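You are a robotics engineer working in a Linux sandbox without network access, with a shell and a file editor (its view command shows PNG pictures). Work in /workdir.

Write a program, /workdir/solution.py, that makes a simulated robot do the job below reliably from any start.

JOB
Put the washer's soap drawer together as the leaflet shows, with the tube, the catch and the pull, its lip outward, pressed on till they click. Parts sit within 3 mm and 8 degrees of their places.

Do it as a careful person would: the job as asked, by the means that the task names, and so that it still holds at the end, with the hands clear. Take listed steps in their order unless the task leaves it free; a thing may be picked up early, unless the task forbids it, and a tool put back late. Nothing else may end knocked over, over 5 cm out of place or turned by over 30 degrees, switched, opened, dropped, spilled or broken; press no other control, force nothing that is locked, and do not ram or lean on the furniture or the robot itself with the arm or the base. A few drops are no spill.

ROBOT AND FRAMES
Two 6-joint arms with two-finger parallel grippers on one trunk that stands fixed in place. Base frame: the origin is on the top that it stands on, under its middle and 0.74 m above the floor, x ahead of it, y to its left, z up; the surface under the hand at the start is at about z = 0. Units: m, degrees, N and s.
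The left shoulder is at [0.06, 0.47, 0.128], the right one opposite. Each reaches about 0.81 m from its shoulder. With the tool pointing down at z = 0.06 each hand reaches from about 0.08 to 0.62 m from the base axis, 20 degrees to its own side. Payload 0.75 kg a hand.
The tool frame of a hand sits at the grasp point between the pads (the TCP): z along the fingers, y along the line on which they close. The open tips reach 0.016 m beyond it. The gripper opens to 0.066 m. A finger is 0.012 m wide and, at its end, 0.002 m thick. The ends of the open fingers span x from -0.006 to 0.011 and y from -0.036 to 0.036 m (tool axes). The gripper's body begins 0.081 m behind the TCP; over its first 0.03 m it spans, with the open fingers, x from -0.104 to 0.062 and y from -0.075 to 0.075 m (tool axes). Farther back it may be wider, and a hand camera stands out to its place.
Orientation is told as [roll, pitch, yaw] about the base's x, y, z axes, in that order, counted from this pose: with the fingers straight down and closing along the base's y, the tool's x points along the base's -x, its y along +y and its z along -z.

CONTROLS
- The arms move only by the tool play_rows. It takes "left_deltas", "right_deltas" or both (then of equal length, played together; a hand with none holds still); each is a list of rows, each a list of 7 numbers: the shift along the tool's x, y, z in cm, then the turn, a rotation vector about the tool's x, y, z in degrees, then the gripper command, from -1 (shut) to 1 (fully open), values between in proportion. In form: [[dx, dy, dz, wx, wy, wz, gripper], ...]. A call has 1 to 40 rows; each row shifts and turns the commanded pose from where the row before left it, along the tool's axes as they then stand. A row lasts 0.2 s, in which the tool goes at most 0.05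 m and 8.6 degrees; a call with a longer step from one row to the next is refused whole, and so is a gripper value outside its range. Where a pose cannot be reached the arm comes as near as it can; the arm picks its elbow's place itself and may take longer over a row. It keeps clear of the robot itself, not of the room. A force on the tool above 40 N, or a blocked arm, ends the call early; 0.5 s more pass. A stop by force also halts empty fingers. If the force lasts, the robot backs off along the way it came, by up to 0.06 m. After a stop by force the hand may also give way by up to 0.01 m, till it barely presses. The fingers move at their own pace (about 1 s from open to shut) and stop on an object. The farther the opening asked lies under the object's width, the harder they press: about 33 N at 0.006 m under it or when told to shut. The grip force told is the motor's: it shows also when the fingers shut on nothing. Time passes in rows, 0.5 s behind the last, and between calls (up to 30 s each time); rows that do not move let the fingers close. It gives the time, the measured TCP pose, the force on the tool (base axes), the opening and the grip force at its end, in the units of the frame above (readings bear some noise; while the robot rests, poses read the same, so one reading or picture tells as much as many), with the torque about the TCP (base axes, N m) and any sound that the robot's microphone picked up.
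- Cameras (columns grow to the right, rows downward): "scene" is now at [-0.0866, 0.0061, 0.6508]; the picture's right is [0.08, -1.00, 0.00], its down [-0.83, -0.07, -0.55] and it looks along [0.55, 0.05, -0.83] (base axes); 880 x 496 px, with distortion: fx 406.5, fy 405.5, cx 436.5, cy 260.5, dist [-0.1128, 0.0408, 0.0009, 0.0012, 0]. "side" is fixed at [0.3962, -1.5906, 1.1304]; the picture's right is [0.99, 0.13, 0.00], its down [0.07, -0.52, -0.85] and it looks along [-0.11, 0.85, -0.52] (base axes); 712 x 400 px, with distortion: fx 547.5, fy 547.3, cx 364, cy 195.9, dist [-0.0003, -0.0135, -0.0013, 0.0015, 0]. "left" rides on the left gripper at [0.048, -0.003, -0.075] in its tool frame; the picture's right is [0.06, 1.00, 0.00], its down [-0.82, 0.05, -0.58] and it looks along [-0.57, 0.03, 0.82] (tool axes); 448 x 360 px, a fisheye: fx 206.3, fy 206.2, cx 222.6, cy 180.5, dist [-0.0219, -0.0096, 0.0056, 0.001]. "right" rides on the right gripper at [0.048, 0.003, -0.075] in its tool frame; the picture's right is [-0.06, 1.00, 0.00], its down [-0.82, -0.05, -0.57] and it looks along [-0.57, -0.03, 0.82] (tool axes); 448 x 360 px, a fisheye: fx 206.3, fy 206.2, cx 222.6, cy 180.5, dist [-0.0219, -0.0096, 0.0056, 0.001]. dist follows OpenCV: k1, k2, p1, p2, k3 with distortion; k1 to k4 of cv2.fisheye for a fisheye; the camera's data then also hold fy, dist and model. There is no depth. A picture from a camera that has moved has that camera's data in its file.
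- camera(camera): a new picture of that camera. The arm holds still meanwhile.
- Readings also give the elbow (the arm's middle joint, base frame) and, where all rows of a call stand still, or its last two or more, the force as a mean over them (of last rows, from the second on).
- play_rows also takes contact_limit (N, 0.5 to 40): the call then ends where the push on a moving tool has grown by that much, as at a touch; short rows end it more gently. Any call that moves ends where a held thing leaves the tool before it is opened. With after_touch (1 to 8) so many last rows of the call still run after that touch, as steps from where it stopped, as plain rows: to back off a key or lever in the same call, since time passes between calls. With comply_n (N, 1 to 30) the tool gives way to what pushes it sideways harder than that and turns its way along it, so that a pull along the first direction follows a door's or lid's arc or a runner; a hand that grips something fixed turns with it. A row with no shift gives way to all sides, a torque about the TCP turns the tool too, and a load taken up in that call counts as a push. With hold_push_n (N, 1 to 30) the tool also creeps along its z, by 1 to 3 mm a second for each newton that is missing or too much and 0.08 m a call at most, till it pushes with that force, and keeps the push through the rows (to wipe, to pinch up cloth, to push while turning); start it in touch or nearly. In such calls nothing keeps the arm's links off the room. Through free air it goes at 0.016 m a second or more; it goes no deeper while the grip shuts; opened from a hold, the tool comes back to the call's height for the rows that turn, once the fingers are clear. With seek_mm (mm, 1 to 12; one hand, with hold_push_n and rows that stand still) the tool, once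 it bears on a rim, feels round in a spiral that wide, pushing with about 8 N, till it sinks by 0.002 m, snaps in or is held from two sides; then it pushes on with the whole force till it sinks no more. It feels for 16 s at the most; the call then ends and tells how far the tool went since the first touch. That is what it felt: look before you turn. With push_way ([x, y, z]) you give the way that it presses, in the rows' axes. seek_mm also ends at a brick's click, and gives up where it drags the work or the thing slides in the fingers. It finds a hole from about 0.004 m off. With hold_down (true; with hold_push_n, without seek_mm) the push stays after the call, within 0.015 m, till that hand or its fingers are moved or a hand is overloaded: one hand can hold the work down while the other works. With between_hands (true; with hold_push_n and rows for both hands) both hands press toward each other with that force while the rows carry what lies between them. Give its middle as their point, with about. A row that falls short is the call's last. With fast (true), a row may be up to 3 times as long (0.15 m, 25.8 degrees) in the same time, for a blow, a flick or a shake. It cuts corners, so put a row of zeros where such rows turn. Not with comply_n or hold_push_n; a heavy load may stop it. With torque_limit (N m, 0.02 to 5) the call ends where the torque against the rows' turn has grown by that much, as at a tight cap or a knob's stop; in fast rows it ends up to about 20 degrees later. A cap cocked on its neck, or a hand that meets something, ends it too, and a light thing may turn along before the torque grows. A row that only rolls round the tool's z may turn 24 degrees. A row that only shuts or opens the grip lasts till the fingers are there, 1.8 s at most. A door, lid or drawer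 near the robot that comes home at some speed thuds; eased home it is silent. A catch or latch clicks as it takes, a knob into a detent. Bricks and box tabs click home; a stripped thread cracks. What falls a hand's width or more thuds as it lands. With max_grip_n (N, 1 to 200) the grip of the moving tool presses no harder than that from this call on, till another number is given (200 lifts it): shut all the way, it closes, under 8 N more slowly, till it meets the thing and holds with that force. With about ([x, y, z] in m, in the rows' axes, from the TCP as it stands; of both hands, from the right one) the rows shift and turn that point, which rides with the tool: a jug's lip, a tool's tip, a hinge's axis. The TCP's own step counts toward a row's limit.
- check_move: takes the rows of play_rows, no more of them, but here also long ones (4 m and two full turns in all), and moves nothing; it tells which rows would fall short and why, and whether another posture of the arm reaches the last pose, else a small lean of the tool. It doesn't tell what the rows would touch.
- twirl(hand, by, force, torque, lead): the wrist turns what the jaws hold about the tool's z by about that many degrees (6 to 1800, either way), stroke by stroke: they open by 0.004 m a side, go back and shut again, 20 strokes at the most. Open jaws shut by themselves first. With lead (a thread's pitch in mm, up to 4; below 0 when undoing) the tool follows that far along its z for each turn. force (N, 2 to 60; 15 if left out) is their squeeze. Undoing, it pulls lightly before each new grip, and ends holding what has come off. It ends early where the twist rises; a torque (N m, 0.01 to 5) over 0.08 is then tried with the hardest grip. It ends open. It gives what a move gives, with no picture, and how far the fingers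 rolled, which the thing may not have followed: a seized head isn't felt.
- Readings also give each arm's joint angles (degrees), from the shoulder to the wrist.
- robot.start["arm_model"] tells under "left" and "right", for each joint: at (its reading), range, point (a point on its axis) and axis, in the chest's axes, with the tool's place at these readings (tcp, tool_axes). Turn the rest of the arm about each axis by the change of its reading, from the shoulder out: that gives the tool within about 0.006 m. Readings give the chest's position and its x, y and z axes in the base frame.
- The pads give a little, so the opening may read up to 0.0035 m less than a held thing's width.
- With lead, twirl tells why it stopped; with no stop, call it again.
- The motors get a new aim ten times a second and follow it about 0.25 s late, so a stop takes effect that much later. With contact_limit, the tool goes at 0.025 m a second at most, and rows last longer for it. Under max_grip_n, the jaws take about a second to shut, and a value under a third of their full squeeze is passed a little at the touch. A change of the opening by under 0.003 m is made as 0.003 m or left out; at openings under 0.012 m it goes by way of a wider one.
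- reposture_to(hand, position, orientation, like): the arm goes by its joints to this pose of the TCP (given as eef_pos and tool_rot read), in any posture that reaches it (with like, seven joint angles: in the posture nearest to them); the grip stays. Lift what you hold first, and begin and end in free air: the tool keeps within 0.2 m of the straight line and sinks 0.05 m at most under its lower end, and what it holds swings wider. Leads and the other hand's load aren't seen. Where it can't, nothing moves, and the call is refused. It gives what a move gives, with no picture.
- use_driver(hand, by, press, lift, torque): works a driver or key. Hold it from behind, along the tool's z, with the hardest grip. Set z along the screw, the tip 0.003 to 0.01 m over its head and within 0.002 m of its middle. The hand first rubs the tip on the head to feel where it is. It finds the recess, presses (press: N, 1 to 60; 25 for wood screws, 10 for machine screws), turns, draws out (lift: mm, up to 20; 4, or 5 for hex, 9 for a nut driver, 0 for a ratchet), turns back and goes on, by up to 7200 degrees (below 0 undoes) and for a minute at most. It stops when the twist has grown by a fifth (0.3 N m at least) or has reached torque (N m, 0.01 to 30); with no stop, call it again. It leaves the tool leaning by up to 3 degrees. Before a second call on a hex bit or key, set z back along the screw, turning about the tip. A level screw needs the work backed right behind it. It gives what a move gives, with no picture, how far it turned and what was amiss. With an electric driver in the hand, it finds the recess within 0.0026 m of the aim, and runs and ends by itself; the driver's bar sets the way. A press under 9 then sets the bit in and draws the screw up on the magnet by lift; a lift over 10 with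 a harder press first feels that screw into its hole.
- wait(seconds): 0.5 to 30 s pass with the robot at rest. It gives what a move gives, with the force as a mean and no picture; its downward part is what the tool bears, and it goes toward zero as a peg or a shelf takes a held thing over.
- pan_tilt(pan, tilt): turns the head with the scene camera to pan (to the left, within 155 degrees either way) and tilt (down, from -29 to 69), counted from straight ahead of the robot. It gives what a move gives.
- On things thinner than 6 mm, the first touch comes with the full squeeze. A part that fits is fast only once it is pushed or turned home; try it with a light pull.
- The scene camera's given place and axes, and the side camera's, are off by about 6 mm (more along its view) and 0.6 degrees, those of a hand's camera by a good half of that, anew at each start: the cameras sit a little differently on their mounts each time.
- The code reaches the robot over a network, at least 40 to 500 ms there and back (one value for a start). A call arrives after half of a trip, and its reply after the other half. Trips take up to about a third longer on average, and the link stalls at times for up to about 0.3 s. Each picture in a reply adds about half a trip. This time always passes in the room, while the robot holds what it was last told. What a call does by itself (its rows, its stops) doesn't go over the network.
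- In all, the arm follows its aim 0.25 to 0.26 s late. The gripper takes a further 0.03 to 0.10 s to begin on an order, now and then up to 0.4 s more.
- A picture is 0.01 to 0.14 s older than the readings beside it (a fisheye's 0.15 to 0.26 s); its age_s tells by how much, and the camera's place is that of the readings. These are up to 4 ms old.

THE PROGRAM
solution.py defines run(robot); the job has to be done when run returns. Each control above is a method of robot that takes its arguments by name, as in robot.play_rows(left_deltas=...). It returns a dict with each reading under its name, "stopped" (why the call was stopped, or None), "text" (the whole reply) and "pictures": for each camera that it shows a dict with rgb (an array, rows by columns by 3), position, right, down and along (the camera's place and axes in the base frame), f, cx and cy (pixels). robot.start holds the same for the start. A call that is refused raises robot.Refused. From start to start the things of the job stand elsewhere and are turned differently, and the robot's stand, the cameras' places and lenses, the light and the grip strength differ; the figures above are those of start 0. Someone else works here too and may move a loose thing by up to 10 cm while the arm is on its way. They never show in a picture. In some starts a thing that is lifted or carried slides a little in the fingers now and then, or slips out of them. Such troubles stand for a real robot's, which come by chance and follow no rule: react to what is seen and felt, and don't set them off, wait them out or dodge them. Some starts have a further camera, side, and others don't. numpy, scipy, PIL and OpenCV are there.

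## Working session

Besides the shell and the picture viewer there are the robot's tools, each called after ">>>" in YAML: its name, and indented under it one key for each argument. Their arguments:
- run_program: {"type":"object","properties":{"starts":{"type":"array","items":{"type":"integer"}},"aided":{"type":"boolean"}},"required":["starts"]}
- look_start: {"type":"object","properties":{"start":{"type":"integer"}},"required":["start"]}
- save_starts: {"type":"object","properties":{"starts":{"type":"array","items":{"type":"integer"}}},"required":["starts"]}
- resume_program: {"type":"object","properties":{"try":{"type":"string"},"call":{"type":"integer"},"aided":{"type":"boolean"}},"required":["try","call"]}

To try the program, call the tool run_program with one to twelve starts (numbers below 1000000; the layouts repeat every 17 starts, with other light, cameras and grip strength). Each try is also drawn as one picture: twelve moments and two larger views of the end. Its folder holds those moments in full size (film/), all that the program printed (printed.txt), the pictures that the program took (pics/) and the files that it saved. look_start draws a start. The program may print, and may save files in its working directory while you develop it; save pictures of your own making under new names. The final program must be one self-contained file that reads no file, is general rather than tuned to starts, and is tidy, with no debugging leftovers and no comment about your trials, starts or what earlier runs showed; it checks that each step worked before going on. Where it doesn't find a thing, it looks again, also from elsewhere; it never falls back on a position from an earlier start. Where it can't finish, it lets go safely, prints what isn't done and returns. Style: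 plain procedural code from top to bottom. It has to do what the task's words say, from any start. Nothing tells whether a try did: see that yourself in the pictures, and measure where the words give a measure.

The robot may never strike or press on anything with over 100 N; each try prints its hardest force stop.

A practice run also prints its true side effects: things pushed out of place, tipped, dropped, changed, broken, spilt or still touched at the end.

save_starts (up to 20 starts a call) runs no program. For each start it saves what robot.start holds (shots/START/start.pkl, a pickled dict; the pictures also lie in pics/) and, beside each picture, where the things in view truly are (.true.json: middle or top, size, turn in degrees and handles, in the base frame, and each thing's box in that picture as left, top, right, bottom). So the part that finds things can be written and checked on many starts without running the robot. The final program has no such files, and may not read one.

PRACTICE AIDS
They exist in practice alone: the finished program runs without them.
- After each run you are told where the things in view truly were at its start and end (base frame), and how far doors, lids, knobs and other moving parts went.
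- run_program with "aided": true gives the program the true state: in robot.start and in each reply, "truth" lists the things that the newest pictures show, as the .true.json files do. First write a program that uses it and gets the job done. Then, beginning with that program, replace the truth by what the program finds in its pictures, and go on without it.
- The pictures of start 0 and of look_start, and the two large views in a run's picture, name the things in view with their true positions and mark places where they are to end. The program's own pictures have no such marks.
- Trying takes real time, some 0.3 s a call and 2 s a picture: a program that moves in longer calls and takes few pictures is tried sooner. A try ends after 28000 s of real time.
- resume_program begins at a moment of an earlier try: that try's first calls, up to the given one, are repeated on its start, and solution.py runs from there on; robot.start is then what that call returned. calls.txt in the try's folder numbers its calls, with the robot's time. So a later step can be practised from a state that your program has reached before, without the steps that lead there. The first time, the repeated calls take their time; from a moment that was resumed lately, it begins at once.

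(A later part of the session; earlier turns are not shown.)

```bash
cd /workdir && sed -n 1000,1500p solution.py
```

```text
            edges = finger_edges(view, opening)
            offset, strength = edge_offsets(image, edges, reach, -1)
            rate = (pixel_rates(view, edges.point) * edges.normal[:, None]).sum(2)
            rows.append(np.c_[rate, np.cross(edges.point - nominal[:3, 3], rate), offset, strength])
        rows = np.vstack(rows)
        total += solve_change(rows[:, :6], rows[:, 6], 0.5 * (rows[:, 7] / 25).clip(0, 1) ** 2, 1.5 * reach,
                              np.repeat([4 * MM, 0.35 * DEG], 3), total)
        arm.mount = anchor @ inv(twist(total)) @ inv(anchor) @ nominal


def look_pose(arm, target, distance, yaw, tilt):
    """The tool pose that has the target this far from the camera, in the part of the picture clear of the fingers."""
    rotation = turn('z', yaw) @ turn('y', -tilt) @ DOWN
    seen_at = arm.mount[:3, 3] + distance * unit(np.array([-0.2, 0, 1]))
    return shift(*(target - apply(rotation, seen_at))) @ rotation


def best_look(arm, target, distance, yaw, tilt, spread=180):
    """A reachable, clear pose to see the target from, as near as may be to this yaw and tilt."""
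    options = [(abs(swing) / 40 + abs(lean) / 12 + farther / 0.03,
                look_pose(arm, target, distance + farther, yaw + swing, tilt + lean))
               for swing in range(-spread, spread + 1, 15)
               for lean in (0, 10, -10, 20, -20, 35) for farther in (0, 0.03, 0.07)]
    for _, pose in sorted(options, key=lambda option: option[0]):
        if joint_margin(arm, pose) > 3 and room_for(arm, pose) > 20 * MM:
            return pose
    return None


def go_and_look(arm, pose):
    if pose is None:
        raise Setback('there is no room to look from')
    make_way_for(arm)
    travel(arm, pose, 2)
    return hand_view(arm)


def fit_calibration(arm, sightings):
    """Joint offsets and small shifts of base and flange that make the body's sightings agree."""
    def try_out(values):
        arm.offsets, arm.flange = values[:6] * DEG, twist(values[6:12] * np.repeat([MM, DEG], 3))
        arm.base = shift(*values[12:15] * MM)
        return spun(first_guess, values[15])

    def errors(values):
        body = try_out(values)
        misses = [untwist(inv(body) @ true_tool(arm, joints) @ arm.mount @ seen) for joints, seen in sightings]
        return np.r_[(np.array(misses) / np.repeat([0.4 * MM, 0.15 * DEG], 3)).ravel(), values / doubt]

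    first_guess = job.places['body']
    doubt = np.array([1, 1, 1, 3, 3, 3, 0.7, 0.7, 0.7, 0.4, 0.4, 0.4, 15, 15, 1.5, 2])
    values = least_squares(errors, np.zeros(16)).x
    misses = errors(values)[:-16].reshape(-1, 6)
    return try_out(values), np.abs(misses).max(1)


def calibrate_arm(arm):
    """Looks at the body from several sides, since the joint readings are some degrees off."""
    sightings, body, missed = [], job.places['body'], 0
    before = body
    outward = bearing(body[:3, 3] - arm.shoulder)
    for yaw, tilt in ((0, 10), (0, 35), (-60, 25), (-110, 0), (-50, -10), (50, -10), (110, 0), (60, 25)):
        pose = best_look(arm, middle_of('body', body), 0.2, outward + yaw, tilt, 45)
        if pose is None:
            continue
        view = go_and_look(arm, pose)
        match = search(view, 'body', [spun(body, angle) for angle in (-7, 0, 7)], grid(0.045, 3 * MM))[1]
        guesses = [(match, 2), (body, 0)] if sightings else [(spun(match, angle), 2) for angle in SQUARE]
        seen, found = best_body_fit(view, guesses, (20, 20, 10, 4, 4, 8), (12, 8, 5, 3, 2, 2))
        if found < 0.55:
            missed += 1
            if missed > 1:
                raise Setback('the body is not where it was')
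            continue
        if not sightings:
            job.places['body'] = spun(body, 90 * round((heading(seen) - heading(body)) / 90))
        sightings.append((arm.joints, inv(view.pose) @ seen))
        body, misses = fit_calibration(arm, sightings)
        if misses.max() > 10:
            raise Setback('the sightings of the body disagree')
    job.places['body'] = body
    look_round()
    if len(sightings) < 4 or gap(job.places['body'], before)[0] > 8 * MM:
        raise Setback('the body has moved')


# ---------------------------------------------------------------- grips and seats

def part(seat, entry, turns, pinches, free=0, pressing=0, room=0):
    """seat: its place on the body; entry: how far above that it meets its guide; turns: those that leave it the same;
    pinches: (place of the finger tips, yaws, width), the best first; free: how far it slides home by itself;
    pressing: the opening at which both finger tips bear on its top; room: what the fingers should have at the seat."""
    return SimpleNamespace(seat=shift(*np.array(seat) * MM), entry=entry * MM, turns=turns, pinches=pinches,
                           free=free * MM, pressing=pressing * MM, room=room * MM)


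ACROSS_Y, ACROSS_X = (0, 180), (90, 270)
DIVIDER_PINCHES = [((0, 0, 43.5), ACROSS_Y, 11.4), ((0, 0, 43.5), ACROSS_X, 29.8),
                   ((0, 3, 46), ACROSS_X, 29.8), ((0, -3, 46), ACROSS_X, 29.8)]
# In the order of the leaflet.
PARTS = dict(
    tube=part((0, 38, 4), 12, ROUND, [((0, 0, 22), ROUND, 15), ((0, 0, 27), ROUND, 15)], pressing=8, room=5),
    cap=part((0, 38, 12), 32, ROUND, [((0, 0, 24), ROUND, 24.8), ((0, 0, 31), ROUND, 24.8)], room=5),
    cover=part((0, -45.3, 35), 9, OBLONG, [((0, 0, 8), ACROSS_X, 11.4), ((0, 0, 8), ACROSS_Y, 33.4)]),
    gate=part((-50.4, 35, 4), 40, OBLONG, DIVIDER_PINCHES),
    divider=part((50.4, -20, 4), 40, OBLONG, DIVIDER_PINCHES),
    cup=part((50.4, 52.3, 4), 40, SQUARE, [((0, 0, 42.5), SQUARE, 47)], pressing=42),
    catch=part((0, 88.5, 34), 10, OBLONG, [((0, 0, 7), ACROSS_X, 25.8), ((0, 0, 11.7), ACROSS_Y, 14.6)]),
    front=part((0, -87.6, 0), 40, KEYED, [((0, 0, 32), ACROSS_Y, 13.8)], free=15),
    pull=part((0, -87.6, 56), 7, KEYED, [((0, -2.95, 4.5), ACROSS_Y, 19.3)]),
)
CLICKING = ('tube', 'catch', 'pull')
TWO_ENDED, TWO_SIDED = ('tube', 'catch'), ('front', 'pull')
PINCH = np.array([FINGER_X, 0, 12]) * MM
TIPS = np.array([FINGER_X, 0, 16]) * MM
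PLAY, RELEASE = 14 * MM, 6 * MM
EASY_REACH = 0.53
TILTS, STEEP_TILTS = (0, 12, -12, 24, -24, 36), (-36, 45, -45, 54, -54)


def pinch_pose(tips, yaw, tilt):
    """The tool pose whose finger ends close just above this point, along the y axis turned by yaw."""
    return shift(*tips + 4 * MM * UP) @ turn('z', yaw) @ turn('y', -tilt) @ DOWN @ shift(*-PINCH)


def grips(pinches, tilts=TILTS):
    """Ways to hold an upright thing, each with its width and a cost."""
    return [SimpleNamespace(pose=pinch_pose(np.array(tips) * MM, yaw, tilt), width=width * MM, up=UP,
                            cost=rank + (tilt / 14) ** 2)
            for rank, (tips, yaws, width) in enumerate(pinches) for yaw in yaws for tilt in tilts]


def strain(arm, pose):
    """A cost for working at this pose; it grows near the arm's limits, near the robot and where a grip has failed."""
    margin = min(joint_margin(arm, shift(z=height) @ pose) for height in (0, 0.075))
    cramp = 42 - distance_to(STAND, apply(pose, HAND_CORNERS)).min() / MM
    if margin < 4 or cramp > 31:
        return np.inf
    stretch = 48 - joints_for(arm, shift(z=0.04) @ pose)[2] / DEG
    failures = sum(np.all(np.less(gap(pose, missed), (0.02, 20))) for missed in job.missed)
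    return np.sum(np.clip([stretch / 11, 2 - margin / 10, cramp / 12], 0, None) ** 2) + 3 * failures


def by_cost(options):
    return sorted((option for option in options if option.cost < np.inf), key=lambda option: option.cost)


def ways_to_take(pose, ways):
    """The arms and grips that reach a thing at this pose, the easiest first."""
    return by_cost(SimpleNamespace(arm=arm, grip=grip, cost=grip.cost + strain(arm, pose @ grip.pose))
                   for arm in job.arms.values() if not arm.load for grip in ways)


def room_round(name, pose, opening):
    """The room that the hand has beside a part, or none where it is too near the table."""
    hand = hand_at(pose, opening)
    table = min(0.0, lowest([(SHAPES[name], job.places[name])]))
    return clearance(hand, obstacles(name)) if lowest(hand) > table + 1.5 * MM else 0.0


def seat_of(name):
    if name == 'pull' and 'front' in job.done:
        return job.places['front'] @ shift(z=56 * MM)
    return job.places['body'] @ PARTS[name].seat


def turn_in_seat(name):
    """The one of the part's like turns in its seat that is nearest to how it stands."""
    return min(PARTS[name].turns, key=lambda angle: gap(seat_of(name) @ turn('z', angle), job.places[name])[1])


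def plan_fitting(name, pose):
    """The cheapest arm, grip and turn that take the part from this pose to its seat."""
    options, spec = [], PARTS[name]
    for way in ways_to_take(pose, grips(spec.pinches, TILTS + STEEP_TILTS if name in DIVIDERS else TILTS)):
        first_roll = joints_for(way.arm, pose @ way.grip.pose)[5]
        for angle in spec.turns:
            end = seat_of(name) @ shift(z=spec.free) @ turn('z', angle) @ way.grip.pose
            roll = joints_for(way.arm, end)[5]
            cost = way.cost + strain(way.arm, end) + abs(roll) / 4 + abs(roll - first_roll) / 8
            options.append(SimpleNamespace(arm=way.arm, grip=way.grip, angle=angle, end=end, cost=cost))
    best = None
    for plan in by_cost(options):
        if best and plan.cost >= best.cost:
            break
        room = room_round(name, plan.end, plan.grip.width + RELEASE)
        plan.cost += max(0.0, spec.room - room) / MM
        if (room > 0.5 * MM and (not best or plan.cost < best.cost)
                and room_round(name, pose @ plan.grip.pose, plan.grip.width + PLAY) > 2 * MM):
            best = plan
    return best


def other_way_round(name, pose):
    """The pose with the part's two like ends or sides swapped."""
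    half_turn = shift(*SHAPES[name].middle) @ turn('y' if name in TWO_ENDED else 'z', 180)
    return pose @ half_turn @ shift(*-SHAPES[name].middle)


def upward(name, pose):
    """Which of its own directions a part points up: z if it stands, -z if on its head, else it lies."""
    axis = pose[2, :3]
    if PARTS[name].turns is ROUND and abs(axis[2]) < 0.7:
        return unit(axis * [1, 1, 0])
    return np.sign(axis) * (np.abs(axis) == np.abs(axis).max())


def is_ready(name, pose):
    """Whether a part goes to its seat straight from this posture; a divider has to, since it can't be stood up."""
    return name in DIVIDERS or upward(name, pose)[2] > 0


def pointing_up(axis):
    """A rotation that makes this direction of a part point up."""
    return turn('y', -np.arccos(np.clip(axis[2], -1, 1)) / DEG) @ turn('z', -bearing(axis))


def bulk_of(name):
    """The corners of a part, but for the front's pins."""
    return SHAPES[name].solids[0] if name == 'front' else SHAPES[name].corners


def slanted_grips(name, now, then, slants):
    """Grips that lean from the part's direction that points up now toward the one that will, if they lean far."""
    corners, across, turning = bulk_of(name), np.cross(now, then), slants[0] > 0
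    height = np.ptp(corners @ then)
    rise = 0.15 * height if turning and height < 0.06 else 0.0
    point = (corners.min(0) + corners.max(0)) / 2 + 2 * MM * now + rise * then
    for slant in slants:
        ahead = -np.cos(slant * DEG) * now - np.sin(slant * DEG) * then
        for side in (1, -1):
            pose = shift(*point)
            pose[:3, :3] = np.c_[np.cross(side * across, ahead), side * across, ahead]
            yield SimpleNamespace(pose=pose @ shift(*-PINCH), width=np.ptp(corners @ across),
                                  up=then if turning else now, cost=abs(slant - slants[0]) / 10)


def turning_grips(name, pose, slants=(45, 40, 50, 35, 55)):
    """Grips that bring a part a quarter turn nearer to standing; on either end, as long as these aren't told apart.

    The front and the pull are too long to be held by their ends, and so go by way of standing on one.
    """
    now = upward(name, pose)
    if name in TWO_SIDED and not now[0]:
        thens = [ON_END[2, :3], -ON_END[2, :3]]
    elif now[2]:
        thens = [turn('z', angle)[:3, 1] for angle in PARTS[name].turns]
    else:
        thens = [UP, -UP] if name in TWO_ENDED and name not in job.known else [UP]
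    return [grip for then in thens for grip in slanted_grips(name, now, then, slants)
            if all(lowest(hand_at(resting(name, pointing_up(up)) @ grip.pose, grip.width)) > 2 * MM
                   for up in (now, grip.up))]


def is_handy(name, pose):
    """Whether the next thing to be done with a part is easy from this pose."""
    if upward(name, pose)[2] < 0 and name in TWO_ENDED and name not in job.known:
        pose = other_way_round(name, pose)
    if is_ready(name, pose):
        plan = plan_fitting(name, pose)
        return plan is not None and plan.cost < (6 if pose[2, 2] > 0.7 else 18)
    return any(way.cost < 1.5 and room_round(name, pose @ way.grip.pose, way.grip.width + PLAY) > 8 * MM
               and any(ways_to_set_down(name, way, [way.arm]))
               for way in ways_to_take(pose, turning_grips(name, pose)))


def free_spots(name, rest, arms):
    """Clear places on the table for a part, those near it and well within the arms' reach first."""
    spots = grid(0.4, 0.02) + [0.25, 0, 0]
    reach = np.array([np.linalg.norm(spots[:, :2] - arm.shoulder[:2], axis=1) for arm in arms])
    cost = (np.linalg.norm(spots - middle_of(name), axis=1) / 0.1
            + ((np.abs(reach - 0.35) - 0.05).clip(0) ** 2).sum(0) / 0.06 ** 2
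            + (0.12 - distance_to(STAND, spots + 0.02 * UP)).clip(0) / 0.015)
    room = np.min([distance_to(shape, apply(inv(pose), spots + 4 * MM * UP)) for shape, pose in obstacles(name)], 0)
    radius = np.linalg.norm(apply(rest, SHAPES[name].corners)[:, :2], axis=1).max()
    good = (room > min(radius, 0.04) + 0.045) & (spots[:, 0] > 0.06) & (spots[:, 0] < 0.45) & (reach.max(0) < 0.56)
    return spread_out(spots[good][np.argsort(cost[good])], 35 * MM)


def ways_to_set_down(name, way, arms):
    """Plans to set a part down with this arm and grip, at spots that these arms reach."""
    arm, grip = way.arm, way.grip
    rest, first_roll = resting(name, pointing_up(grip.up)), joints_for(arm, job.places[name] @ grip.pose)[5]
    for spot in free_spots(name, rest, arms)[:8]:
        options = []
        for angle in range(0, 360, 20):
            end = shift(*spot) @ turn('z', angle) @ rest
            joints = joints_for(arm, end @ grip.pose)
            cost = strain(arm, end @ grip.pose) + abs(joints[3]) + abs(joints[5] - first_roll) / 4
            options.append(SimpleNamespace(arm=arm, grip=grip, end=end, cost=way.cost + cost))
        for plan in by_cost(options)[:6]:
            if (room_round(name, plan.end @ grip.pose, grip.width + PLAY) > 10 * MM
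                    and clearance([(SHAPES[name], plan.end)], obstacles(name)) > 25 * MM):
                yield plan


def plan_moving(name, ways, handy=True):
    """An arm, a grip and a place on the table for the part; if asked, one that is handy for the next step."""
    pose = job.places[name]
    starts = [way for way in ways_to_take(pose, ways)[:24]
              if room_round(name, pose @ way.grip.pose, way.grip.width + PLAY) > 3 * MM]
    for way in starts[:6]:
        for arms in ([way.arm], job.arms.values()):
            for plan in ways_to_set_down(name, way, arms):
                if not handy or is_handy(name, plan.end):
                    return plan
    return None


def plan_carrying(name):
    """A move that brings a part, as it rests, to where the next step is easy; long ones may be held off the middle."""
    now, leans, pinches = upward(name, job.places[name]), TILTS + STEEP_TILTS, PARTS[name].pinches
    if now[2] > 0:
        if name in TWO_SIDED:
            tips, yaws, width = pinches[0]
            offset = 0.7 * SHAPES[name].corners[:, 0].max() / MM
            pinches = [(np.add(tips, (x, 0, 0)), yaws, width) for x in (0, offset, -offset)]
        return None if name in DIVIDERS else plan_moving(name, grips(pinches, leans))
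    lengthwise = ON_END[2, :3] if now[2] else UP
    plans = (plan_moving(name, [grip for grip in slanted_grips(name, now, then, leans) if grip.width < 0.058])
             for then in (lengthwise, np.cross(now, lengthwise)))
    return next((plan for plan in plans if plan), None)


def plan_standing(name):
    """A move that turns a part toward standing, or else brings it where that can be done."""
    pose = job.places[name]
    plan = plan_moving(name, turning_grips(name, pose)) or plan_moving(name, turning_grips(name, pose), False)
    if plan is None or plan.cost > 6 and not is_handy(name, pose):
        return plan_carrying(name) or plan
    return plan


FOOTPRINT = make_shape([slab(78.1, 80, -5, 90), box(-85, 85, -100, -80, -5, 90), box(-13, 13, 80, 96.3, -5, 90)], 20)
WALL_PINCHES = [((x, 5, 30), ACROSS_X, 3) for x in (24.2, -24.2, 76.6, -76.6)] + [((-50, 78.5, 30), ACROSS_Y, 3)]


def overreach(name, bodies):
    """For each pose of the body, how far the part's seat is out of easy reach of the arms that get at the part."""
    shoulders = np.array([arm.shoulder[:2] for arm in job.arms.values()])
    spans = np.linalg.norm(shoulders - middle_of(name)[:2], axis=1)
    seats = (np.array(bodies) @ PARTS[name].seat)[:, None, :2, 3]
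    reach = np.linalg.norm(seats - shoulders[spans <= max(EASY_REACH, spans.min())], axis=2)
    return np.maximum(reach.min(1) - EASY_REACH, 0.14 - np.linalg.norm(seats[:, 0], axis=1)).clip(0)


def elbow_room(name, bodies):
    """For each pose of the body, how far it is from the part."""
    points = apply(job.places[name], SHAPES[name].point[::4])
    return np.array([distance_to(FOOTPRINT, apply(inv(body), points)).min() for body in bodies])


def plan_sliding(name, away=False):
    """An arm, a grip on a wall and a clear way that bring the body within easier reach, or away from the part."""
    body = job.places['body']
    moves = [(move, angle) for move in grid(0.15, 0.015) for angle in range(-45, 46, 15)]
    ends = np.array([shift(*move) @ spun(body, angle) for move, angle in moves])
    costs = np.array([np.linalg.norm(move) / 0.04 + abs(angle) / 20 for move, angle in moves])
    costs += overreach(name, ends) / 0.002 + (0.21 - np.linalg.norm(ends[:, :2, 3], axis=1)).clip(0) / 0.01
    costs += sum((overreach(other, ends) / 0.012).clip(0, 2)
                 for other in PARTS if other in job.places and other not in job.fitted)
    if away:
        costs[elbow_room(name, ends) < 0.06] = np.inf
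    else:
        costs[overreach(name, ends) > max(0.0, overreach(name, [body])[0] - 0.02)] = np.inf
    others = np.vstack([apply(pose, shape.point[::2]) for shape, pose in obstacles('body', *job.fitted)])
    others = others[(others[:, 2] < 0.07) & (np.linalg.norm(others - body[:3, 3], axis=1) < 0.38)]

    def room(pose):
        return distance_to(FOOTPRINT, apply(inv(pose), others)).min(initial=1.0)

    least = min(20 * MM, room(body) - 2 * MM)
    options = by_cost(SimpleNamespace(end=end, cost=cost + max(0.0, 0.045 - room(end)) / 0.008)
                      for end, cost in zip(ends, costs) if cost < np.inf and room(end) > least)
    ways = ways_to_take(body, grips(WALL_PINCHES, (0, 12, -12, 24)))
    ways = [way for way in ways if way.cost < 7 and room_round('body', body @ way.grip.pose, 3 * MM + PLAY) > 2 * MM]
    for option in options:
        path = [between(body, option.end, share) for share in np.linspace(0.1, 1, 10)]
        if min(map(room, path)) < min(least, 12 * MM):
            continue
        for way in ways:
            hands = [pose @ way.grip.pose for pose in path]
            if (max(strain(way.arm, hand) for hand in hands) < 4
                    and clearance([(PALM, hand) for hand in hands], obstacles('body', *job.fitted)) > 10 * MM):
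                return SimpleNamespace(arm=way.arm, grip=way.grip, end=option.end)
    return None


# ---------------------------------------------------------------- looking at things from near by

def screens_for(name):
    return [(SHAPES[other], pose) for other, pose in job.places.items()
            if other != name and np.linalg.norm(middle_of(other) - middle_of(name)) < 0.15]


def nearest_arm(point):
    return min((arm for arm in job.arms.values() if not arm.load), key=lambda arm: np.linalg.norm(point - arm.shoulder))


def locate(views, name, poses, span):
    """Fits a part to the views, from where its colour or its edges match the last one best; gives (score, pose)."""
    view, screens, still = views[-1], screens_for(name), np.zeros((1, 3))
    by_colour = search(view, name, poses, grid(span, 2 * MM), screens)[1]
    by_colour = fit_shape([view], name, by_colour, ON_TABLE, (6, 4), screens=screens, coarse=2)[0]
    by_edges = search(view, name, [by_colour], grid(4 * MM, MM), screens, edge_match)[1]
    lean = 3 if name in DIVIDERS or name in job.strayed else 0.4
    doubt, sightings = (5, 5, 3 if len(views) > 1 else 0.3, lean, lean, 8), []
    for start in (by_colour, by_edges):
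        pose, found = fit_shape(views, name, start, doubt, (4, 3, 2, 2), screens=screens)
        scores = [match(seen, name, pose, still, screens)[0] for seen in views for match in (outline_match, edge_match)]
        sightings.append((min(0.8 * np.mean(scores) + 0.2 * found, np.mean(scores[-2:]) + 0.25), pose))
    return best_of(sightings)


def adopt(name, sighting):
    score, pose = sighting
    if score < dict(cap=0.6, cover=0.68, cup=0.62).get(name, 0.45):
        if name not in job.strayed & job.seen:
            job.absent.append((name, middle_of(name)))
        raise Setback(f'the {name} is not where it was')
    job.places[name] = pose


def sight(views, name, span):
    """Looks for a part near where it should be, and corrects its place."""
    pose = job.places[name]
    angles = (0, -6, 6, -12, 12) if span > 0.01 and not looks_round(name, pose) else (0,)
    for _ in range(3):
        before = pose
        score, pose = locate(views, name, [about_middle(name, pose, turn('z', angle)) for angle in angles], span)
        if gap(before, pose)[0] < 0.8 * span:
            break
    adopt(name, (score, pose))


def see_rest(name):
    """Looks at a part from near by to learn how it rests."""
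    arm, spot = nearest_arm(middle_of(name)), middle_of(name) * [1, 1, 0]
    arm.grip = 1.0
    view = go_and_look(arm, best_look(arm, middle_of(name), 0.16, bearing(spot - arm.shoulder), 15))
    starts = [[shift(*spot) @ turn('z', angle) @ resting(name, rest) for angle in headings(name, rest)]
              for rest in RESTS[name]]
    adopt(name, best_of(locate([view], name, poses, 0.024) for poses in starts))
    job.seen.add(name)


def look_down_on(name):
    """A view of a standing part from straight above, as near as the fingers allow."""
    arm, spot = nearest_arm(middle_of(name)), middle_of(name) * [1, 1, 0]
    arm.grip = 1.0
    poses = (shift(*spot + height * UP) @ turn('z', bearing(spot - arm.shoulder) + swing) @ turn('y', lean) @ DOWN
             @ shift(*-arm.mount[:3, 3])
             for height, lean in ((0.108, 0), (0.12, 12), (0.14, 0), (0.15, 25), (0.18, 10))
             for swing in sorted(range(-165, 166, 15), key=abs))
    clear = (pose for pose in poses if joint_margin(arm, pose) > 3 and room_for(arm, pose) > 12 * MM)
    return go_and_look(arm, next(clear, None))


def look_at_side(name, side, distance, tilt):
    """The arm and pose that best show this side of a long part, in a list that is empty if there are none."""
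    normal, options = job.places[name][:3, 1] * side, []
    best_eye = middle_of(name) + distance * (np.sin((tilt + 11) * DEG) * normal + np.cos((tilt + 11) * DEG) * UP)
    for arm in job.arms.values():
        pose = best_look(arm, middle_of(name), distance, bearing(-normal), tilt, 30)
        if pose is not None:
            cost = np.linalg.norm(apply(pose, arm.mount[:3, 3]) - best_eye)
            options.append(SimpleNamespace(arm=arm, pose=pose, cost=cost))
    return by_cost(options)[:1]


def colours_at(view, pose, points):
    return sample(view.rgb, project(view, apply(pose, points)))


def rings(radii):
    """Points at these distances (mm) along each of 48 level rays."""
    angles = np.arange(48) * np.pi / 24
    return np.c_[np.cos(angles), np.sin(angles), 0 * angles][:, None] * np.array(radii)[:, None] * MM


def ring_light(view, pose, radii):
    """The brightness at each point of these rings."""
    return colours_at(view, pose, rings(radii)).mean(2)


def tube_is_reversed():
    """The bore at the tube's lower end has a chamfer, so that its edge shows broad."""
    view, top = look_down_on('tube'), shift(*middle_of('tube') + SHAPES['tube'].middle)
    ends = [shift(*move) @ top for move in grid(6 * MM, 0.5 * MM)]
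    contrasts = [1 - ring_light(view, end, (2, 3, 4)).mean() / ring_light(view, end, (5.5, 6.5)).mean() for end in ends]
    contrast, top = best_of(zip(contrasts, ends))
    adopt('tube', (contrast, shift(*(top[:3, 3] - middle_of('tube'))[:2]) @ job.places['tube']))
    light = ring_light(view, top, np.arange(3, 6.5, 0.05)) / ring_light(view, top, (6.2, 6.5, 6.8)).mean(1)[:, None]
    breadth = 0.05 * ((light > 0.3) & (light < 0.8)).sum(1).mean()
    return breadth > 0.72


def catch_is_reversed():
    """The catch has pale lettering on its top, and a socket underneath."""
    view = look_down_on('catch')
    sight([view], 'catch', 0.008)
```

```bash
cd /workdir && sed -n 1500,2039p solution.py
```

```text
    sight([view], 'catch', 0.008)
    red, green, _ = colours_at(view, job.places['catch'], grid(MM, 0.1 * MM) * [8, 3, 0] + 19.7 * MM * UP).mean(0)
    return green / red < 0.38


def front_is_reversed():
    """The front has two dark slots in its back."""
    looks = by_cost(look for side in (1, -1) for look in look_at_side('front', side, 0.14, 35))
    if not looks:
        raise Setback('there is no room to look at the front')
    looks[0].arm.grip = 1.0
    view = go_and_look(looks[0].arm, looks[0].pose)
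    sight([view], 'front', 0.012)
    front = job.places['front']
    side = np.sign(apply(inv(front), view.pose[:3, 3])[1])
    slots, beside = (np.array([[end * middle + x, 6.9 * side, z]
                               for end in (-1, 1) for x in (-half, 0, half) for z in range(16, 36)])
                     for middle, half in ((50.2, 1.5), (62, 3)))
    ratio = colours_at(view, front, slots * MM).mean() / np.median(colours_at(view, front, beside * MM))
    return (ratio < 0.6) != (side > 0)


def pull_is_reversed():
    """Tries the pull's shape with its lip either way, from both sides."""
    poses, scores = (job.places['pull'], other_way_round('pull', job.places['pull'])), np.zeros(2)
    for look in [look for side in (1, -1) for look in look_at_side('pull', side, 0.13, 12)]:
        look.arm.grip = 1.0
        view = go_and_look(look.arm, look.pose)
        scores += [locate([view], 'pull', [pose], 0.012)[0] for pose in poses]
    if scores.max() < 0.4:
        raise Setback('the pull is not where it was')
    return scores[1] > scores[0]


def tell_way_round(name):
    if upward(name, job.places[name])[2] < 0:
        job.places[name] = other_way_round(name, job.places[name])
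    if dict(tube=tube_is_reversed, catch=catch_is_reversed, front=front_is_reversed, pull=pull_is_reversed)[name]():
        job.places[name] = other_way_round(name, job.places[name])
    job.known.add(name)


def sight_body(arm, view, near=False):
    """Corrects the body's place from a view of its rim; from near by only a part of it shows."""
    pose, screens = job.places['body'], with_body(job.places['body'], job.fitted)
    view = without(view, load_of(arm, true_tool(arm)), 4)
    if not near:
        poses = [spun(pose, angle) for angle in np.arange(-9, 10, 1.5)]
        pose = search(view, 'body', poses, grid(0.016, MM), screens, edge_match)[1]
    doubt = (0.7, 0.7, 0.3, 0.1, 0.1, 0.5) if near else (3, 3, 1.5, 0.2, 0.2, 2)
    pose, found = fit_shape([view], 'body', pose, doubt, (4, 3, 2, 2), place_of(pose) @ shift(z=0.044), screens)
    if found < 0.55 and not near:
        raise Setback('the body is not where it was')
    if found > 0.7 or not near:
        move_body(place_of(pose) @ turn('z', heading(pose)))


def check_hold(arm, view):
    """Measures how the load sits in the fingers; takes that over where it has slid or swung."""
    tool = true_tool(arm)
    held = tool @ arm.hold
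    anchor = shift(*apply(tool, PINCH)) @ turn('z', bearing(tool[:, 1]) - 90)
    slides = np.outer(np.arange(3, 15) * MM, -UP), np.outer(np.r_[-8:-2, 3:9] * MM, anchor[:3, 0])
    starts = [held] + [search(view, arm.load, [held], moves, match=edge_match)[1] for moves in slides]
    fits = [fit_shape([view], arm.load, pose, (0.7, 0.4, 2.5, 1, 3, 1.5), (4, 3, 2, 2), anchor) for pose in starts]
    pose, found = fits[np.argmax([fit[1] - handicap for fit, handicap in zip(fits, (0, 0.1, 0.17))])]
    change = untwist(inv(anchor) @ pose @ inv(held) @ anchor) / np.repeat([MM, DEG], 3)
    if found > 0.6 and (np.abs(change) > (1.5, 1.5, 2, 4, 3, 3)).any():
        arm.hold = inv(tool) @ pose


# ---------------------------------------------------------------- moving things

def close_on(arm, name, grip):
    """Brings the fingers down around a thing and shuts them."""
    pose = job.places[name] @ grip.pose
    wide = (grip.width + share * PLAY for share in (1.9, 1.4))
    set_opening(arm, next((opening for opening in wide if name != 'body' and room_round(name, pose, opening) > 8 * MM),
                          grip.width + PLAY))
    job.missed.append(pose)
    if miss_of(arm, pose, PINCH)[2] < -0.055:
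        straight(arm, shift(z=0.035) @ pose)
    run_up(arm, pose, 0.02)
    settle(arm, pose, 1.2 * MM, 3)
    if np.linalg.norm(miss_of(arm, pose, PINCH)) < 5 * MM:
        set_opening(arm, 0)
    miss = untwist(shift(*-PINCH) @ inv(true_tool(arm)) @ pose @ shift(*PINCH))
    if not max(0.65 * grip.width - 1.4 * MM, 0.6 * MM) < arm.width < grip.width + 3 * MM:
        raise Setback(f'the fingers missed the {name}')
    job.missed.pop()
    return shift(*PINCH) @ twist(miss * [1, 0, 1, 0, 1, 0]) @ shift(*-PINCH) @ inv(grip.pose)


def lift_clear(arm):
    poses = [shift(z=height) @ true_tool(arm) for height in np.arange(0.035, 0.08, 0.01)]
    straight(arm, next((pose for pose in poses if room_for(arm, pose) > 14 * MM), poses[-1]), rest=1)


def pick(arm, name, grip):
    """Measures the part from two sides, or the body if the part is in it, grips it and lifts it."""
    arm.grip = 1.0
    yaw = heading(job.places[name] @ grip.pose @ DOWN)
    aside = min((yaw + 90, yaw - 90),
                key=lambda angle: abs(joints_for(arm, look_pose(arm, middle_of(name), 0.16, angle, 10))[5]))
    views = []
    if name not in job.fitted:
        views.append(go_and_look(arm, best_look(arm, middle_of(name), 0.16, aside, 10)))
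        sight(views, name, 0.03)
    top = apply(job.places[name], SHAPES[name].corners)[:, 2].max()
    pose = job.places[name] @ grip.pose
    above = shift(z=max(0.032, top + 0.016 - apply(pose, TIPS)[2])) @ pose
    if room_for(arm, above) < 8 * MM:
        set_opening(arm, grip.width + PLAY)
    views.append(go_and_look(arm, above))
    if name in job.fitted:
        sight_body(arm, views[-1])
    else:
        sight(views, name, 0.006)
    arm.hold = close_on(arm, name, grip)
    arm.load, arm.gripped = name, arm.width
    job.fitted = [other for other in job.fitted if other != name]
    lift_clear(arm)
    view, tool = hand_view(arm), true_tool(arm)
    check_hold(arm, view)
    pose = fit_shape([view], name, tool @ arm.hold, (0.8, 0.5, 0.4, 1, 1, 1.5), (3, 2, 2), tool @ shift(*PINCH))[0]
    arm.hold = inv(tool) @ pose


def let_go(arm, extra):
    """Opens the fingers, but not against a wall that they would carry along, and draws them up."""
    tool = true_tool(arm)
    top = max((apply(pose, shape.corners)[:, 2].max() for shape, pose in load_of(arm, tool)), default=0.0)
    arm.load, opening = None, min(arm.width + extra, FULL_OPENING)
    set_opening(arm, opening)
    if arm.width < opening - 2 * MM:
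        set_opening(arm, arm.width - MM)
    straight(arm, shift(z=max(0.045, top + 0.012 - apply(tool, TIPS)[2])) @ true_tool(arm))


def put_down(arm, end):
    name = arm.load
    check_hold(arm, go_and_look(arm, shift(z=0.04) @ end @ inv(arm.hold)))
    pose = end @ inv(arm.hold)
    run_up(arm, pose, 0.024)
    run_up(arm, pose, 0.012)
    lower(arm, shift(z=-2 * MM) @ pose, PINCH, 3 * MM)
    job.places[name] = shift(*(true_tool(arm) @ arm.hold - end)[:2, 3]) @ end
    let_go(arm, PLAY)


def move_part(name, plan):
    if plan is None:
        raise Setback(f'there is no way to get at the {name}')
    pick(plan.arm, name, plan.grip)
    put_down(plan.arm, plan.end)


def slide_body(plan):
    """Takes the body by a wall and slides it over the table."""
    arm, grip = plan.arm, plan.grip
    arm.grip = 1.0
    sight_body(arm, go_and_look(arm, shift(z=0.06) @ job.places['body'] @ grip.pose))
    travel(arm, shift(z=0.035) @ job.places['body'] @ grip.pose)
    hold = close_on(arm, 'body', grip)
    start = job.places['body']
    count = int(max(gap(start, plan.end)[0] / (5 * MM), gap(start, plan.end)[1] / 2)) + 2
    path = [shift(z=3 * MM) @ between(start, plan.end, share) @ inv(hold) for share in eased(count)]
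    follow(arm, [joints_for(arm, pose) for pose in path], 1)
    lower(arm, plan.end @ inv(hold), PINCH, 3 * MM)
    pose = true_tool(arm) @ hold
    move_body(shift(*pose[:2, 3], start[2, 3]) @ turn('z', heading(pose)))
    let_go(arm, PLAY)
    arm.grip = 1.0
    sight_body(arm, go_and_look(arm, shift(z=0.06) @ job.places['body'] @ grip.pose))


# ---------------------------------------------------------------- putting parts in

RETRY_SHIFTS = np.array([(0, 0), (0, 0), (0, 0), (1, 0), (-1, 0), (0, 1), (0, -1), (0, 0)]) * MM


def sight_seat(arm, near):
    """Measures the load and its seat in one picture."""
    view = hand_view(arm)
    check_hold(arm, view)
    sight_body(arm, view, near)
    if arm.load == 'pull':
        view, front = without(view, load_of(arm, true_tool(arm)), 4), job.places['front']
        doubt = (0.6, 0.6, 0.1, 0.05, 0.05, 0.3)
        pose, found = fit_shape([view], 'front', front, doubt, (3, 2, 2), front @ shift(z=0.056))
        if found > 0.6:
            job.places['front'] = pose


def put_in(arm, angle):
    """Lowers the load into its guide and presses it home if it has to click; False if it catches at every try."""
    name, spec = arm.load, PARTS[arm.load]

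    def tool_at(height, aside=(0, 0)):
        return seat_of(name) @ shift(*aside, height) @ turn('z', angle) @ inv(arm.hold)

    high = min(spec.entry + 0.055, 0.08)
    if strain(arm, tool_at(spec.free)) == np.inf and joint_margin(arm, tool_at(high)) < 1:
        raise Setback(f'the seat of the {name} is out of reach')
    travel(arm, tool_at(high), 2)
    for aside in RETRY_SHIFTS:
        sight_seat(arm, False)
        straight(arm, tool_at(spec.entry + 0.034))
        run_up(arm, tool_at(spec.entry), 0.021)
        run_up(arm, tool_at(spec.entry), 0.012)
        sight_seat(arm, True)
        tip = arm.hold[:3, 3]
        settle(arm, tool_at(spec.entry + 2 * MM, aside), 0.6 * MM, 4, tip)
        left = lower(arm, tool_at(max(spec.entry - 9 * MM, -MM), aside), tip, 2.5 * MM)
        if left < 4.5 * MM or name in job.clicked:
            break
        straight(arm, tool_at(high), 5 * MM, 2)
    else:
        return False
    if name not in job.clicked:
        left = lower(arm, tool_at(spec.free - MM), tip, 4 * MM)
    press(arm, tip, 27.5 if name in CLICKING else 0, lambda: name in job.clicked)
    job.places[name] = seat_of(name) @ turn('z', angle)
    job.fitted.append(name)
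    let_go(arm, RELEASE)
    return True


def fit_part(name, plan):
    """Takes a part to its seat. One that won't go in is set down, to be tried the other way round or looked at anew."""
    if plan is None:
        raise Setback(f'there is no way to get at the {name}')
    pick(plan.arm, name, plan.grip)
    if not put_in(plan.arm, plan.angle):
        put_down(plan.arm, job.places[name])
        if name in job.known:
            job.places[name] = other_way_round(name, job.places[name])
        else:
            job.strayed.add(name)
            raise Setback(f'the {name} does not go in')


def press_on_top(name, most):
    """Presses a part home with the finger tips; the tube is pressed through its cap, if that is on."""
    outer = 'cap' if name == 'tube' and 'cap' in job.fitted else name
    top = bulk_of(outer)[:, 2].max()
    opening, yaws = PARTS[outer].pressing, [yaw for pinch in PARTS[outer].pinches for yaw in pinch[1]]
    ways = [way for way in ways_to_take(job.places[outer], grips([((0, 0, top / MM), yaws, 0)]))
            if room_round(outer, job.places[outer] @ way.grip.pose, opening) > MM]
    if not ways:
        raise Setback(f'there is no way to press on the {name}')
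    arm, grip = ways[0].arm, ways[0].grip
    arm.grip = 1.0
    sight_body(arm, go_and_look(arm, shift(z=0.05) @ job.places[outer] @ grip.pose))
    set_opening(arm, opening)
    pose = job.places[outer] @ grip.pose
    run_up(arm, pose, 0.024)
    settle(arm, shift(z=4 * MM) @ pose, 0.8 * MM, 3)
    lower(arm, shift(z=min(0.0, seat_of(outer)[2, 3] - job.places[outer][2, 3]) - 4 * MM) @ pose, TIPS, 3 * MM)
    press(arm, TIPS, most, lambda: name in job.clicked)
    straight(arm, shift(z=0.04) @ true_tool(arm))


def clear_of_rim(view, screens):
    """The same view with the body's rim masked out, since its strong edges would draw a fit to them."""
    free = view.free.copy()
    for pixel in seen_edges(view, SHAPES['body'], job.places['body'], 'rim', screens).pixel:
        cv2.circle(free, pixel.round().astype(int).tolist(), 4, 0, -1)
    return SimpleNamespace(**{**vars(view), 'free': free})


def is_seated(name):
    """Measures a part against the body's rim, from a second side if in doubt, and notes its place."""
    arm, spec = nearest_arm(middle_of(name)), PARTS[name]
    arm.grip = 1.0
    angle = turn_in_seat(name)
    target = (middle_of(name) + middle_of('body')) / 2 + 0.015 * UP
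    seen = []
    for swing in (-30, 45):
        view = go_and_look(arm, best_look(arm, target, 0.16, bearing(target - arm.shoulder) + swing * arm.side, 25, 45))
        sight_body(arm, view)
        seat, screens = seat_of(name) @ turn('z', angle), screens_for(name)
        seen.append((clear_of_rim(view, [(SHAPES[name], seat)]), inv(job.places['body']) @ view.pose))
        for view, from_body in seen:
            view.pose = job.places['body'] @ from_body
        views = [view for view, _ in seen]
        lifts = np.outer(np.arange(3 * MM, spec.entry + 6 * MM, MM), UP)
        high = shift(*lifts[sum(edge_match(view, name, seat, lifts, screens) for view in views).argmax()]) @ seat
        fits = [fit_shape(views, name, pose, (0.8, 0.8, 2.5, 1.5, 1.5, 1.5), (4, 3, 2, 2), screens=screens)
                for pose in (seat, high)]
        pose, found = fits[int(fits[1][1] > fits[0][1] + 0.08)]
        off, tilt = np.linalg.norm(middle_of(name, pose) - middle_of(name, seat)), gap(seat, pose)[1]
        if found > 0.55 and off < (1.6 + len(seen) * 0.5) * MM and tilt < 6:
            job.places[name] = shift(*(middle_of(name, pose) - middle_of(name, seat))[:2]) @ seat
            return True
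    if found < 0.4:
        job.strayed.add(name)
        raise Setback(f'the {name} is not in its seat')
    job.places[name] = pose
    return False


def is_in_guide(name):
    """Whether a part stands upright over its seat, so that a push would take it there."""
    off = middle_of(name) - middle_of(name, seat_of(name))
    return np.hypot(*off[:2]) < 4 * MM and off[2] < PARTS[name].entry and job.places[name][2, 2] > np.cos(7 * DEG)


def finish(name):
    """Checks a part that has been put in, presses it home if need be, and else takes it out for a new try."""
    for attempt in range(3):
        if name in job.clicked or is_seated(name) and name not in CLICKING:
            job.done.add(name)
            return
        if attempt < 2:
            press_on_top(name, 30 if name in CLICKING else 7.5)
    if name == 'tube' and 'cap' not in job.fitted:
        # On its head the tube slips over its spigot too, but without a click.
        move_part(name, plan_moving(name, grips(PARTS[name].pinches), False))
        job.places[name] = other_way_round(name, job.places[name])
        job.seen.add(name)
        job.known.add(name)
    else:
        fit_part(name, plan_fitting(name, job.places[name]))


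# ---------------------------------------------------------------- dropped parts

# Holes that show dark: the poses of their mouths, a radius inside them and one around them.
UNDERSIDE = turn('x', 180)
HOLES = dict(cap=([UNDERSIDE], 5, 11), cup=([shift(z=53.7 * MM)], 8, 22), tube=([shift(z=39.7 * MM)], 2, 6.2),
             pull=([shift(x * MM) @ UNDERSIDE for x in (-24.2, 24.2)], 1.2, 5))


def cube(span, height, step):
    return np.vstack([grid(span, step) + z * UP for z in np.arange(-height, height + MM / 2, step)])


def joint_match(views, name, pose, moves, screens=()):
    return np.mean([outline_match(view, name, pose, moves, screens) for view in views], 0)


def band_match(view, pose):
    """Whether the cap's dark band shows near its closed end rather than near the other, from -1 to 1."""
    side = 12.4 * MM * unit(apply(inv(pose), view.pose[:3, 3]) * [1, 1, 0])
    band, plain = (colours_at(view, pose, side + np.outer(np.arange(z - 2, z + 2, 0.5) * MM, UP)).mean(1).min() + 5
                   for z in (33, 10.6))
    return np.clip(np.log(plain / band) / 0.25, -1, 1)


def mark_match(view, name, pose):
    """Whether a part's holes, or else its band, show dark where they should, from -1 to 1; 0 if they face away."""
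    if name not in HOLES:
        return 0.0
    mouths, *radii = HOLES[name]
    facing = unit(view.pose[:3, 3] - middle_of(name, pose)) @ (pose @ mouths[0])[:3, 2]
    if facing < 0.35:
        return band_match(view, pose) if name == 'cap' and facing > -0.6 else 0.0
    inside, around = sum(colours_at(view, pose @ mouth, rings(radii)[::12]).mean((0, 2)) for mouth in mouths)
    return np.clip((0.8 - (inside + 4) / (around + 5)) / 0.2, -1, 1)


def colour_centre(views, name):
    """The middle of the space near the part's last place that has its colour in all the views."""
    points = middle_of(name) * [1, 1, 0] + 0.034 * UP + cube(0.14, 0.03, 5 * MM)
    alike = obstacles(name) if COLOURS[name] in ('plain', 'black') else obstacles(name, 'body', 'holder')
    votes = 1.0
    for view in views:
        pixels = project(view, points)
        votes *= np.where(sample(without(view, alike, 2).free, pixels, cv2.INTER_NEAREST),
                          sample(cv2.blur(own_colour(view, name), (9, 9)), pixels), 0.3)
    near = np.linalg.norm(points - points[votes.argmax()], axis=1) < 0.8 * np.ptp(SHAPES[name].corners, axis=0).max()
    return np.average(points[near], axis=0, weights=(votes[near] > 0.4 * votes.max()) + 1e-9)


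def judge(views, name, pose, doubt, coarse=0):
    """Fits a part from a guess and gives (score, pose); a likely pose neither floats nor cuts into things."""
    screens, placed = screens_for(name), np.zeros((1, 3))
    if coarse:
        pose = fit_shape(views, name, pose, 2 * np.array(doubt), (10, 7, 5), screens=screens, coarse=coarse)[0]
    pose, found = fit_shape(views, name, pose, doubt, (4, 3, 2, 2), screens=screens)
    matches = [match(view, name, pose, placed, screens)[0] for view in views for match in (outline_match, edge_match)]
    marks = np.mean([mark_match(view, name, pose) for view in views])
    room = min(clearance([(SHAPES[name], pose)], screens), lowest([(SHAPES[name], pose)]))
    likely = 0.02 * pose[2, 2] - 20 * max(0.0, abs(room) - 3 * MM)
    return 0.8 * np.mean(matches) + 0.2 * found + 0.15 * marks + likely, pose


def lying_on_table(views, name, spot):
    for rest in rests_of(name):
        poses = [shift(*spot[:2]) @ turn('z', angle) @ resting(name, rest) for angle in headings(name, rest)]
        pose = search(views, name, poses, grid(0.024, 3 * MM), screens_for(name), joint_match)[1]
        score, pose = judge(views, name, pose, (4, 4, 1, *[3 if name in DIVIDERS else 0.5] * 2, 6), 3)
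        yield score + 0.04, pose


def leaning(views, name, spot):
    """Sightings in any posture, as on the rim of the body or of the holder."""
    spins = [0] if PARTS[name].turns is ROUND else range(0, 180, 30)
    centre = shift(*spot[:2], 0.036) @ turn('z', heading(job.places[name]))
    poses = [centre @ turn('z', angle) @ turn('y', tilt) @ turn('z', spin) @ shift(*-SHAPES[name].middle)
             for tilt in range(0, 181, 30) for angle in range(0, 360, 30 if tilt % 180 else 360) for spin in spins]
    matches = [search(views, name, [pose], cube(0.02, 0.03, 5 * MM), screens_for(name), joint_match) for pose in poses]
    matches.sort(key=lambda match: -match[0])
    return [judge(views, name, pose, (4, 4, 4, 8, 8, 8), 3) for _, pose in matches[:14]]


def near_seat(views, name):
    """Sightings of a part that stands in its seat, over it or beside it."""
    seat, screens = seat_of(name) @ turn('z', turn_in_seat(name)), screens_for(name)
    for moves in (np.zeros((1, 3)), np.outer(np.arange(0, PARTS[name].entry, MM), UP), grid(0.045, 1.5 * MM)):
        move = moves[sum(edge_match(view, name, seat, moves, screens) for view in views).argmax()]
        score, pose = judge(views, name, shift(*move) @ seat, (1, 1, 2.5, 2, 2, 2))
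        yield score + 0.1, pose


def lie_of(views, name):
    """How a part lies in these views, as (score, pose)."""
    if COLOURS[name] == 'plain':
        views = [clear_of_rim(view, []) for view in views]
    spot = colour_centre(views, name)
    sightings = list(lying_on_table(views, name, spot))
    if any(distance_to(SHAPES[other], apply(inv(job.places[other]), [spot])) < 0.035
           for other in ('body', 'holder') if other in job.places):
        sightings += leaning(views, name, spot)
    middle, best = shift(*SHAPES[name].middle), best_of(sightings)[1]
    flips = [np.eye(4)] + [middle @ turn(axis, 180) @ inv(middle) for axis in 'xyz']
    turned = [judge(views, name, best @ flip, (3, 3, 3, 3, 3, 3), 3) for flip in flips]
    return best_of(turned + list(near_seat(views, name)))


def find_strayed(name):
    """Looks from three sides for a part that may lie in any posture, on the table or in the body."""
    arm, spot = nearest_arm(middle_of(name)), middle_of(name) * [1, 1, 0] + 0.025 * UP
    arm.grip = 1.0
    job.fitted = [other for other in job.fitted if other != name]
    views = [go_and_look(arm, best_look(arm, spot, 0.18, bearing(spot - arm.shoulder) + swing, tilt, 45))
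             for swing, tilt in ((0, 0), (-80, 15), (80, 15))]
    adopt(name, lie_of(views, name))
    if np.linalg.norm((middle_of(name) - spot)[:2]) < 0.06:
        job.seen.add(name)
    drawer = [(SHAPES[other], job.places[other]) for other in ('body', *job.fitted)]
    if clearance([(SHAPES[name], job.places[name])], drawer) < 3 * MM:
        job.fitted.append(name)


# ---------------------------------------------------------------- the job

MOST_STEPS, MOST_SETBACKS = 30, 7


def calibrate():
    if 'body' not in job.places:
        raise Setback('the body is not to be seen')
    for arm in job.arms.values():
        if not arm.calibrated:
            calibrate_mount(arm)
            calibrate_arm(arm)
            arm.calibrated = True


def bring_nearer(name):
    """Slides the body, or turns or moves the part, or fits it if it is ready and within reach."""
    ready = is_ready(name, job.places[name])
    plan = plan_fitting(name, job.places[name]) if ready else None
    awkward = ready and (plan is None or plan.cost > 2.5)
    sliding = plan_sliding(name) if overreach(name, [job.places['body']])[0] > (0.005 if awkward else 0.035) else None
    if sliding:
        return slide_body(sliding)
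    if plan:
        return fit_part(name, plan)
    move = plan_carrying(name) if ready else plan_standing(name)
    if move is None and name not in job.fitted and elbow_room(name, [job.places['body']])[0] < 0.05:
        sliding = plan_sliding(name, away=True)
    return slide_body(sliding) if sliding else move_part(name, move)


def next_step(name):
    """Does the next thing that it takes to get this part into its seat."""
    if name not in job.places:
        raise Setback(f'the {name} is not to be seen')
    if name in job.strayed and name not in job.seen:
        return find_strayed(name)
    if name in job.fitted and is_in_guide(name):
        return finish(name)
    if name in TWO_ENDED + TWO_SIDED and name not in job.seen:
        return see_rest(name)
    stance = upward(name, job.places[name])[2]
    if name not in job.known and (name in TWO_ENDED and stance != 0 or name in TWO_SIDED and stance > 0):
        return tell_way_round(name)
    return bring_nearer(name)


def free_hands():
    """Sets down what a hand still holds, notes what has slipped out, and lifts the hands clear."""
    for arm in job.arms.values():
        if has_lost_load(arm):
            load = load_of(arm, true_tool(arm))
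            job.places[arm.load] = shift(z=-lowest(load)) @ load[0][1]
            job.strayed.add(arm.load)
            let_go(arm, 8 * MM)
        elif arm.load:
            lift_clear(arm)
            put_down(arm, job.places[arm.load])
        elif room_for(arm, true_tool(arm)) < 10 * MM:
            let_go(arm, 8 * MM)


def undone():
    return [name for name in PARTS if name not in job.done]


def run(robot):
    wake_up(robot)
    steps, setbacks, surveyed = dict.fromkeys(PARTS, 0), dict.fromkeys(PARTS, 0), False
    while undone():
        name = undone()[0]
        steps[name] += 1
        if steps[name] > MOST_STEPS or setbacks[name] > MOST_SETBACKS:
            break
        try:
            if not surveyed:
                free_hands()
                look_round()
                surveyed = True
            calibrate()
            next_step(name)
        except (Setback, robot.Refused) as setback:
            print(f'Setback with the {name}: {setback}')
            setbacks[name] += 1
            surveyed = False
            if setbacks[name] > 2 and name in job.places:
                job.strayed.add(name)
    try:
        free_hands()
        for arm in job.arms.values():
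            park(arm)
    except (Setback, robot.Refused) as setback:
        print(f'The hands could not be cleared: {setback}')
    print(f'Not in place: {", ".join(undone())}.' if undone() else 'The drawer is together.')
```

```bash
cd /workdir && cat > dev/lint.py <<'EOF'
import ast, builtins, symtable, sys, re
src = open('solution.py').read()
tree = ast.parse(src)
top = symtable.symtable(src, 'solution.py', 'exec')
defined = {s.get_name() for s in top.get_symbols() if s.is_assigned() or s.is_imported() or s.is_namespace()}
used = set()
def walk(t):
    for s in t.get_symbols():
        if s.is_referenced() and (s.is_global() or t is top):
            used.add(s.get_name())
            if s.get_name() not in defined and not hasattr(builtins, s.get_name()):
                print('undefined', s.get_name(), 'in', t.get_name())
        if t is not top and s.is_local() and not s.is_referenced() and s.get_name() != '_' and not s.get_name().startswith('.'):
            kids = [c for c in t.get_children()]
            def refs(c):
                return any(x.get_name() == s.get_name() and x.is_free() for x in c.get_symbols()) or any(refs(k) for k in c.get_children())
            if not any(refs(c) for c in kids):
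                print('unused local', s.get_name(), 'in', t.get_name())
    for c in t.get_children():
        walk(c)
walk(top)
print('unused globals', sorted(defined - used))
# call signatures
funcs = {n.name: n for n in tree.body if isinstance(n, ast.FunctionDef)}
for n in ast.walk(tree):
    if isinstance(n, ast.Call) and isinstance(n.func, ast.Name) and n.func.id in funcs:
        f = funcs[n.func.id]
        if any(isinstance(a, ast.Starred) for a in n.args) or f.args.vararg: continue
        names = [a.arg for a in f.args.args]
        need = names[:len(names) - len(f.args.defaults)]
        got = set(names[:len(n.args)]) | {k.arg for k in n.keywords}
        if len(n.args) > len(names) or not set(need) <= got or not got <= set(names):
            print('bad call', n.func.id, 'line', n.lineno)
print('blank runs', len(re.findall(r'\n\n\n\n', src)), 'dbg', 'DBG' in src, 'open(', 'open(' in src, 'truth' in src)
EOF
python dev/lint.py; grep -h "VERDICT pull" runs/02[2-9]*/notes.txt runs/03*/notes.txt | awk '{print $NF}' | sort -n | tr '\n' ' '
```

```text
unused local y0 in box
unused local y1 in box
unused local z0 in box
unused local z1 in box
unused local x in post
unused local y in post
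unused local radius in post
unused local angles in post
unused local flip in mirrored
unused local points in distance_to
unused local pixels in pixel_rates
unused local view in search
unused local name in search
unused local screens in search
unused local match in search
unused local arm in joint_rates
unused local point in joint_rates
unused local move in nudge
unused local start in nudge
unused local swing in run_up
unused local pose in fingers_at
unused local opening in fingers_at
unused local but in obstacles
unused local pose in in_holder
unused local view in holder_match
unused local moves in holder_match
unused local screens in holder_match
unused local screens_of in holder_match
unused local spot in scan
unused local view in best_body_fit
unused local doubt in best_body_fit
unused local reaches in best_body_fit
unused local pose in with_body
unused local target in best_look
unused local distance in best_look
unused local yaw in best_look
unused local tilt in best_look
unused local body in errors
unused local tilts in grips
unused local slants in turning_grips
unused local tips in plan_carrying
unused local yaws in plan_carrying
unused local width in plan_carrying
unused local points in elbow_room
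unused local name in screens_for
unused local still in locate
unused local middle in genexpr
unused local half in genexpr
unused local view in pull_is_reversed
unused local view in check_hold
unused local span in cube
unused local name in joint_match
unused local pose in joint_match
unused local moves in joint_match
unused local screens in joint_match
unused local placed in judge
unused local spot in lying_on_table
unused local views in leaning
unused local spins in leaning
unused local centre in leaning
unused local middle in lie_of
unused local best in lie_of
unused globals ['run']
blank runs 0 dbg False open( False False
-0.20 -0.20 -0.10 -0.10 -0.10 None None None None None None None None None None None None None None None None None None None None None None None 0.10 0.20 1.00 1.00 1.00 1.00 1.00 1.00 1.00 1.00 1.00 1.00 1.00 1.00 1.00 1.00 1.00 1.00 1.00 1.00 1.00 1.00 1.00 1.00 1.00 1.00 1.00 1.00 1.00 1.00 1.00 
```

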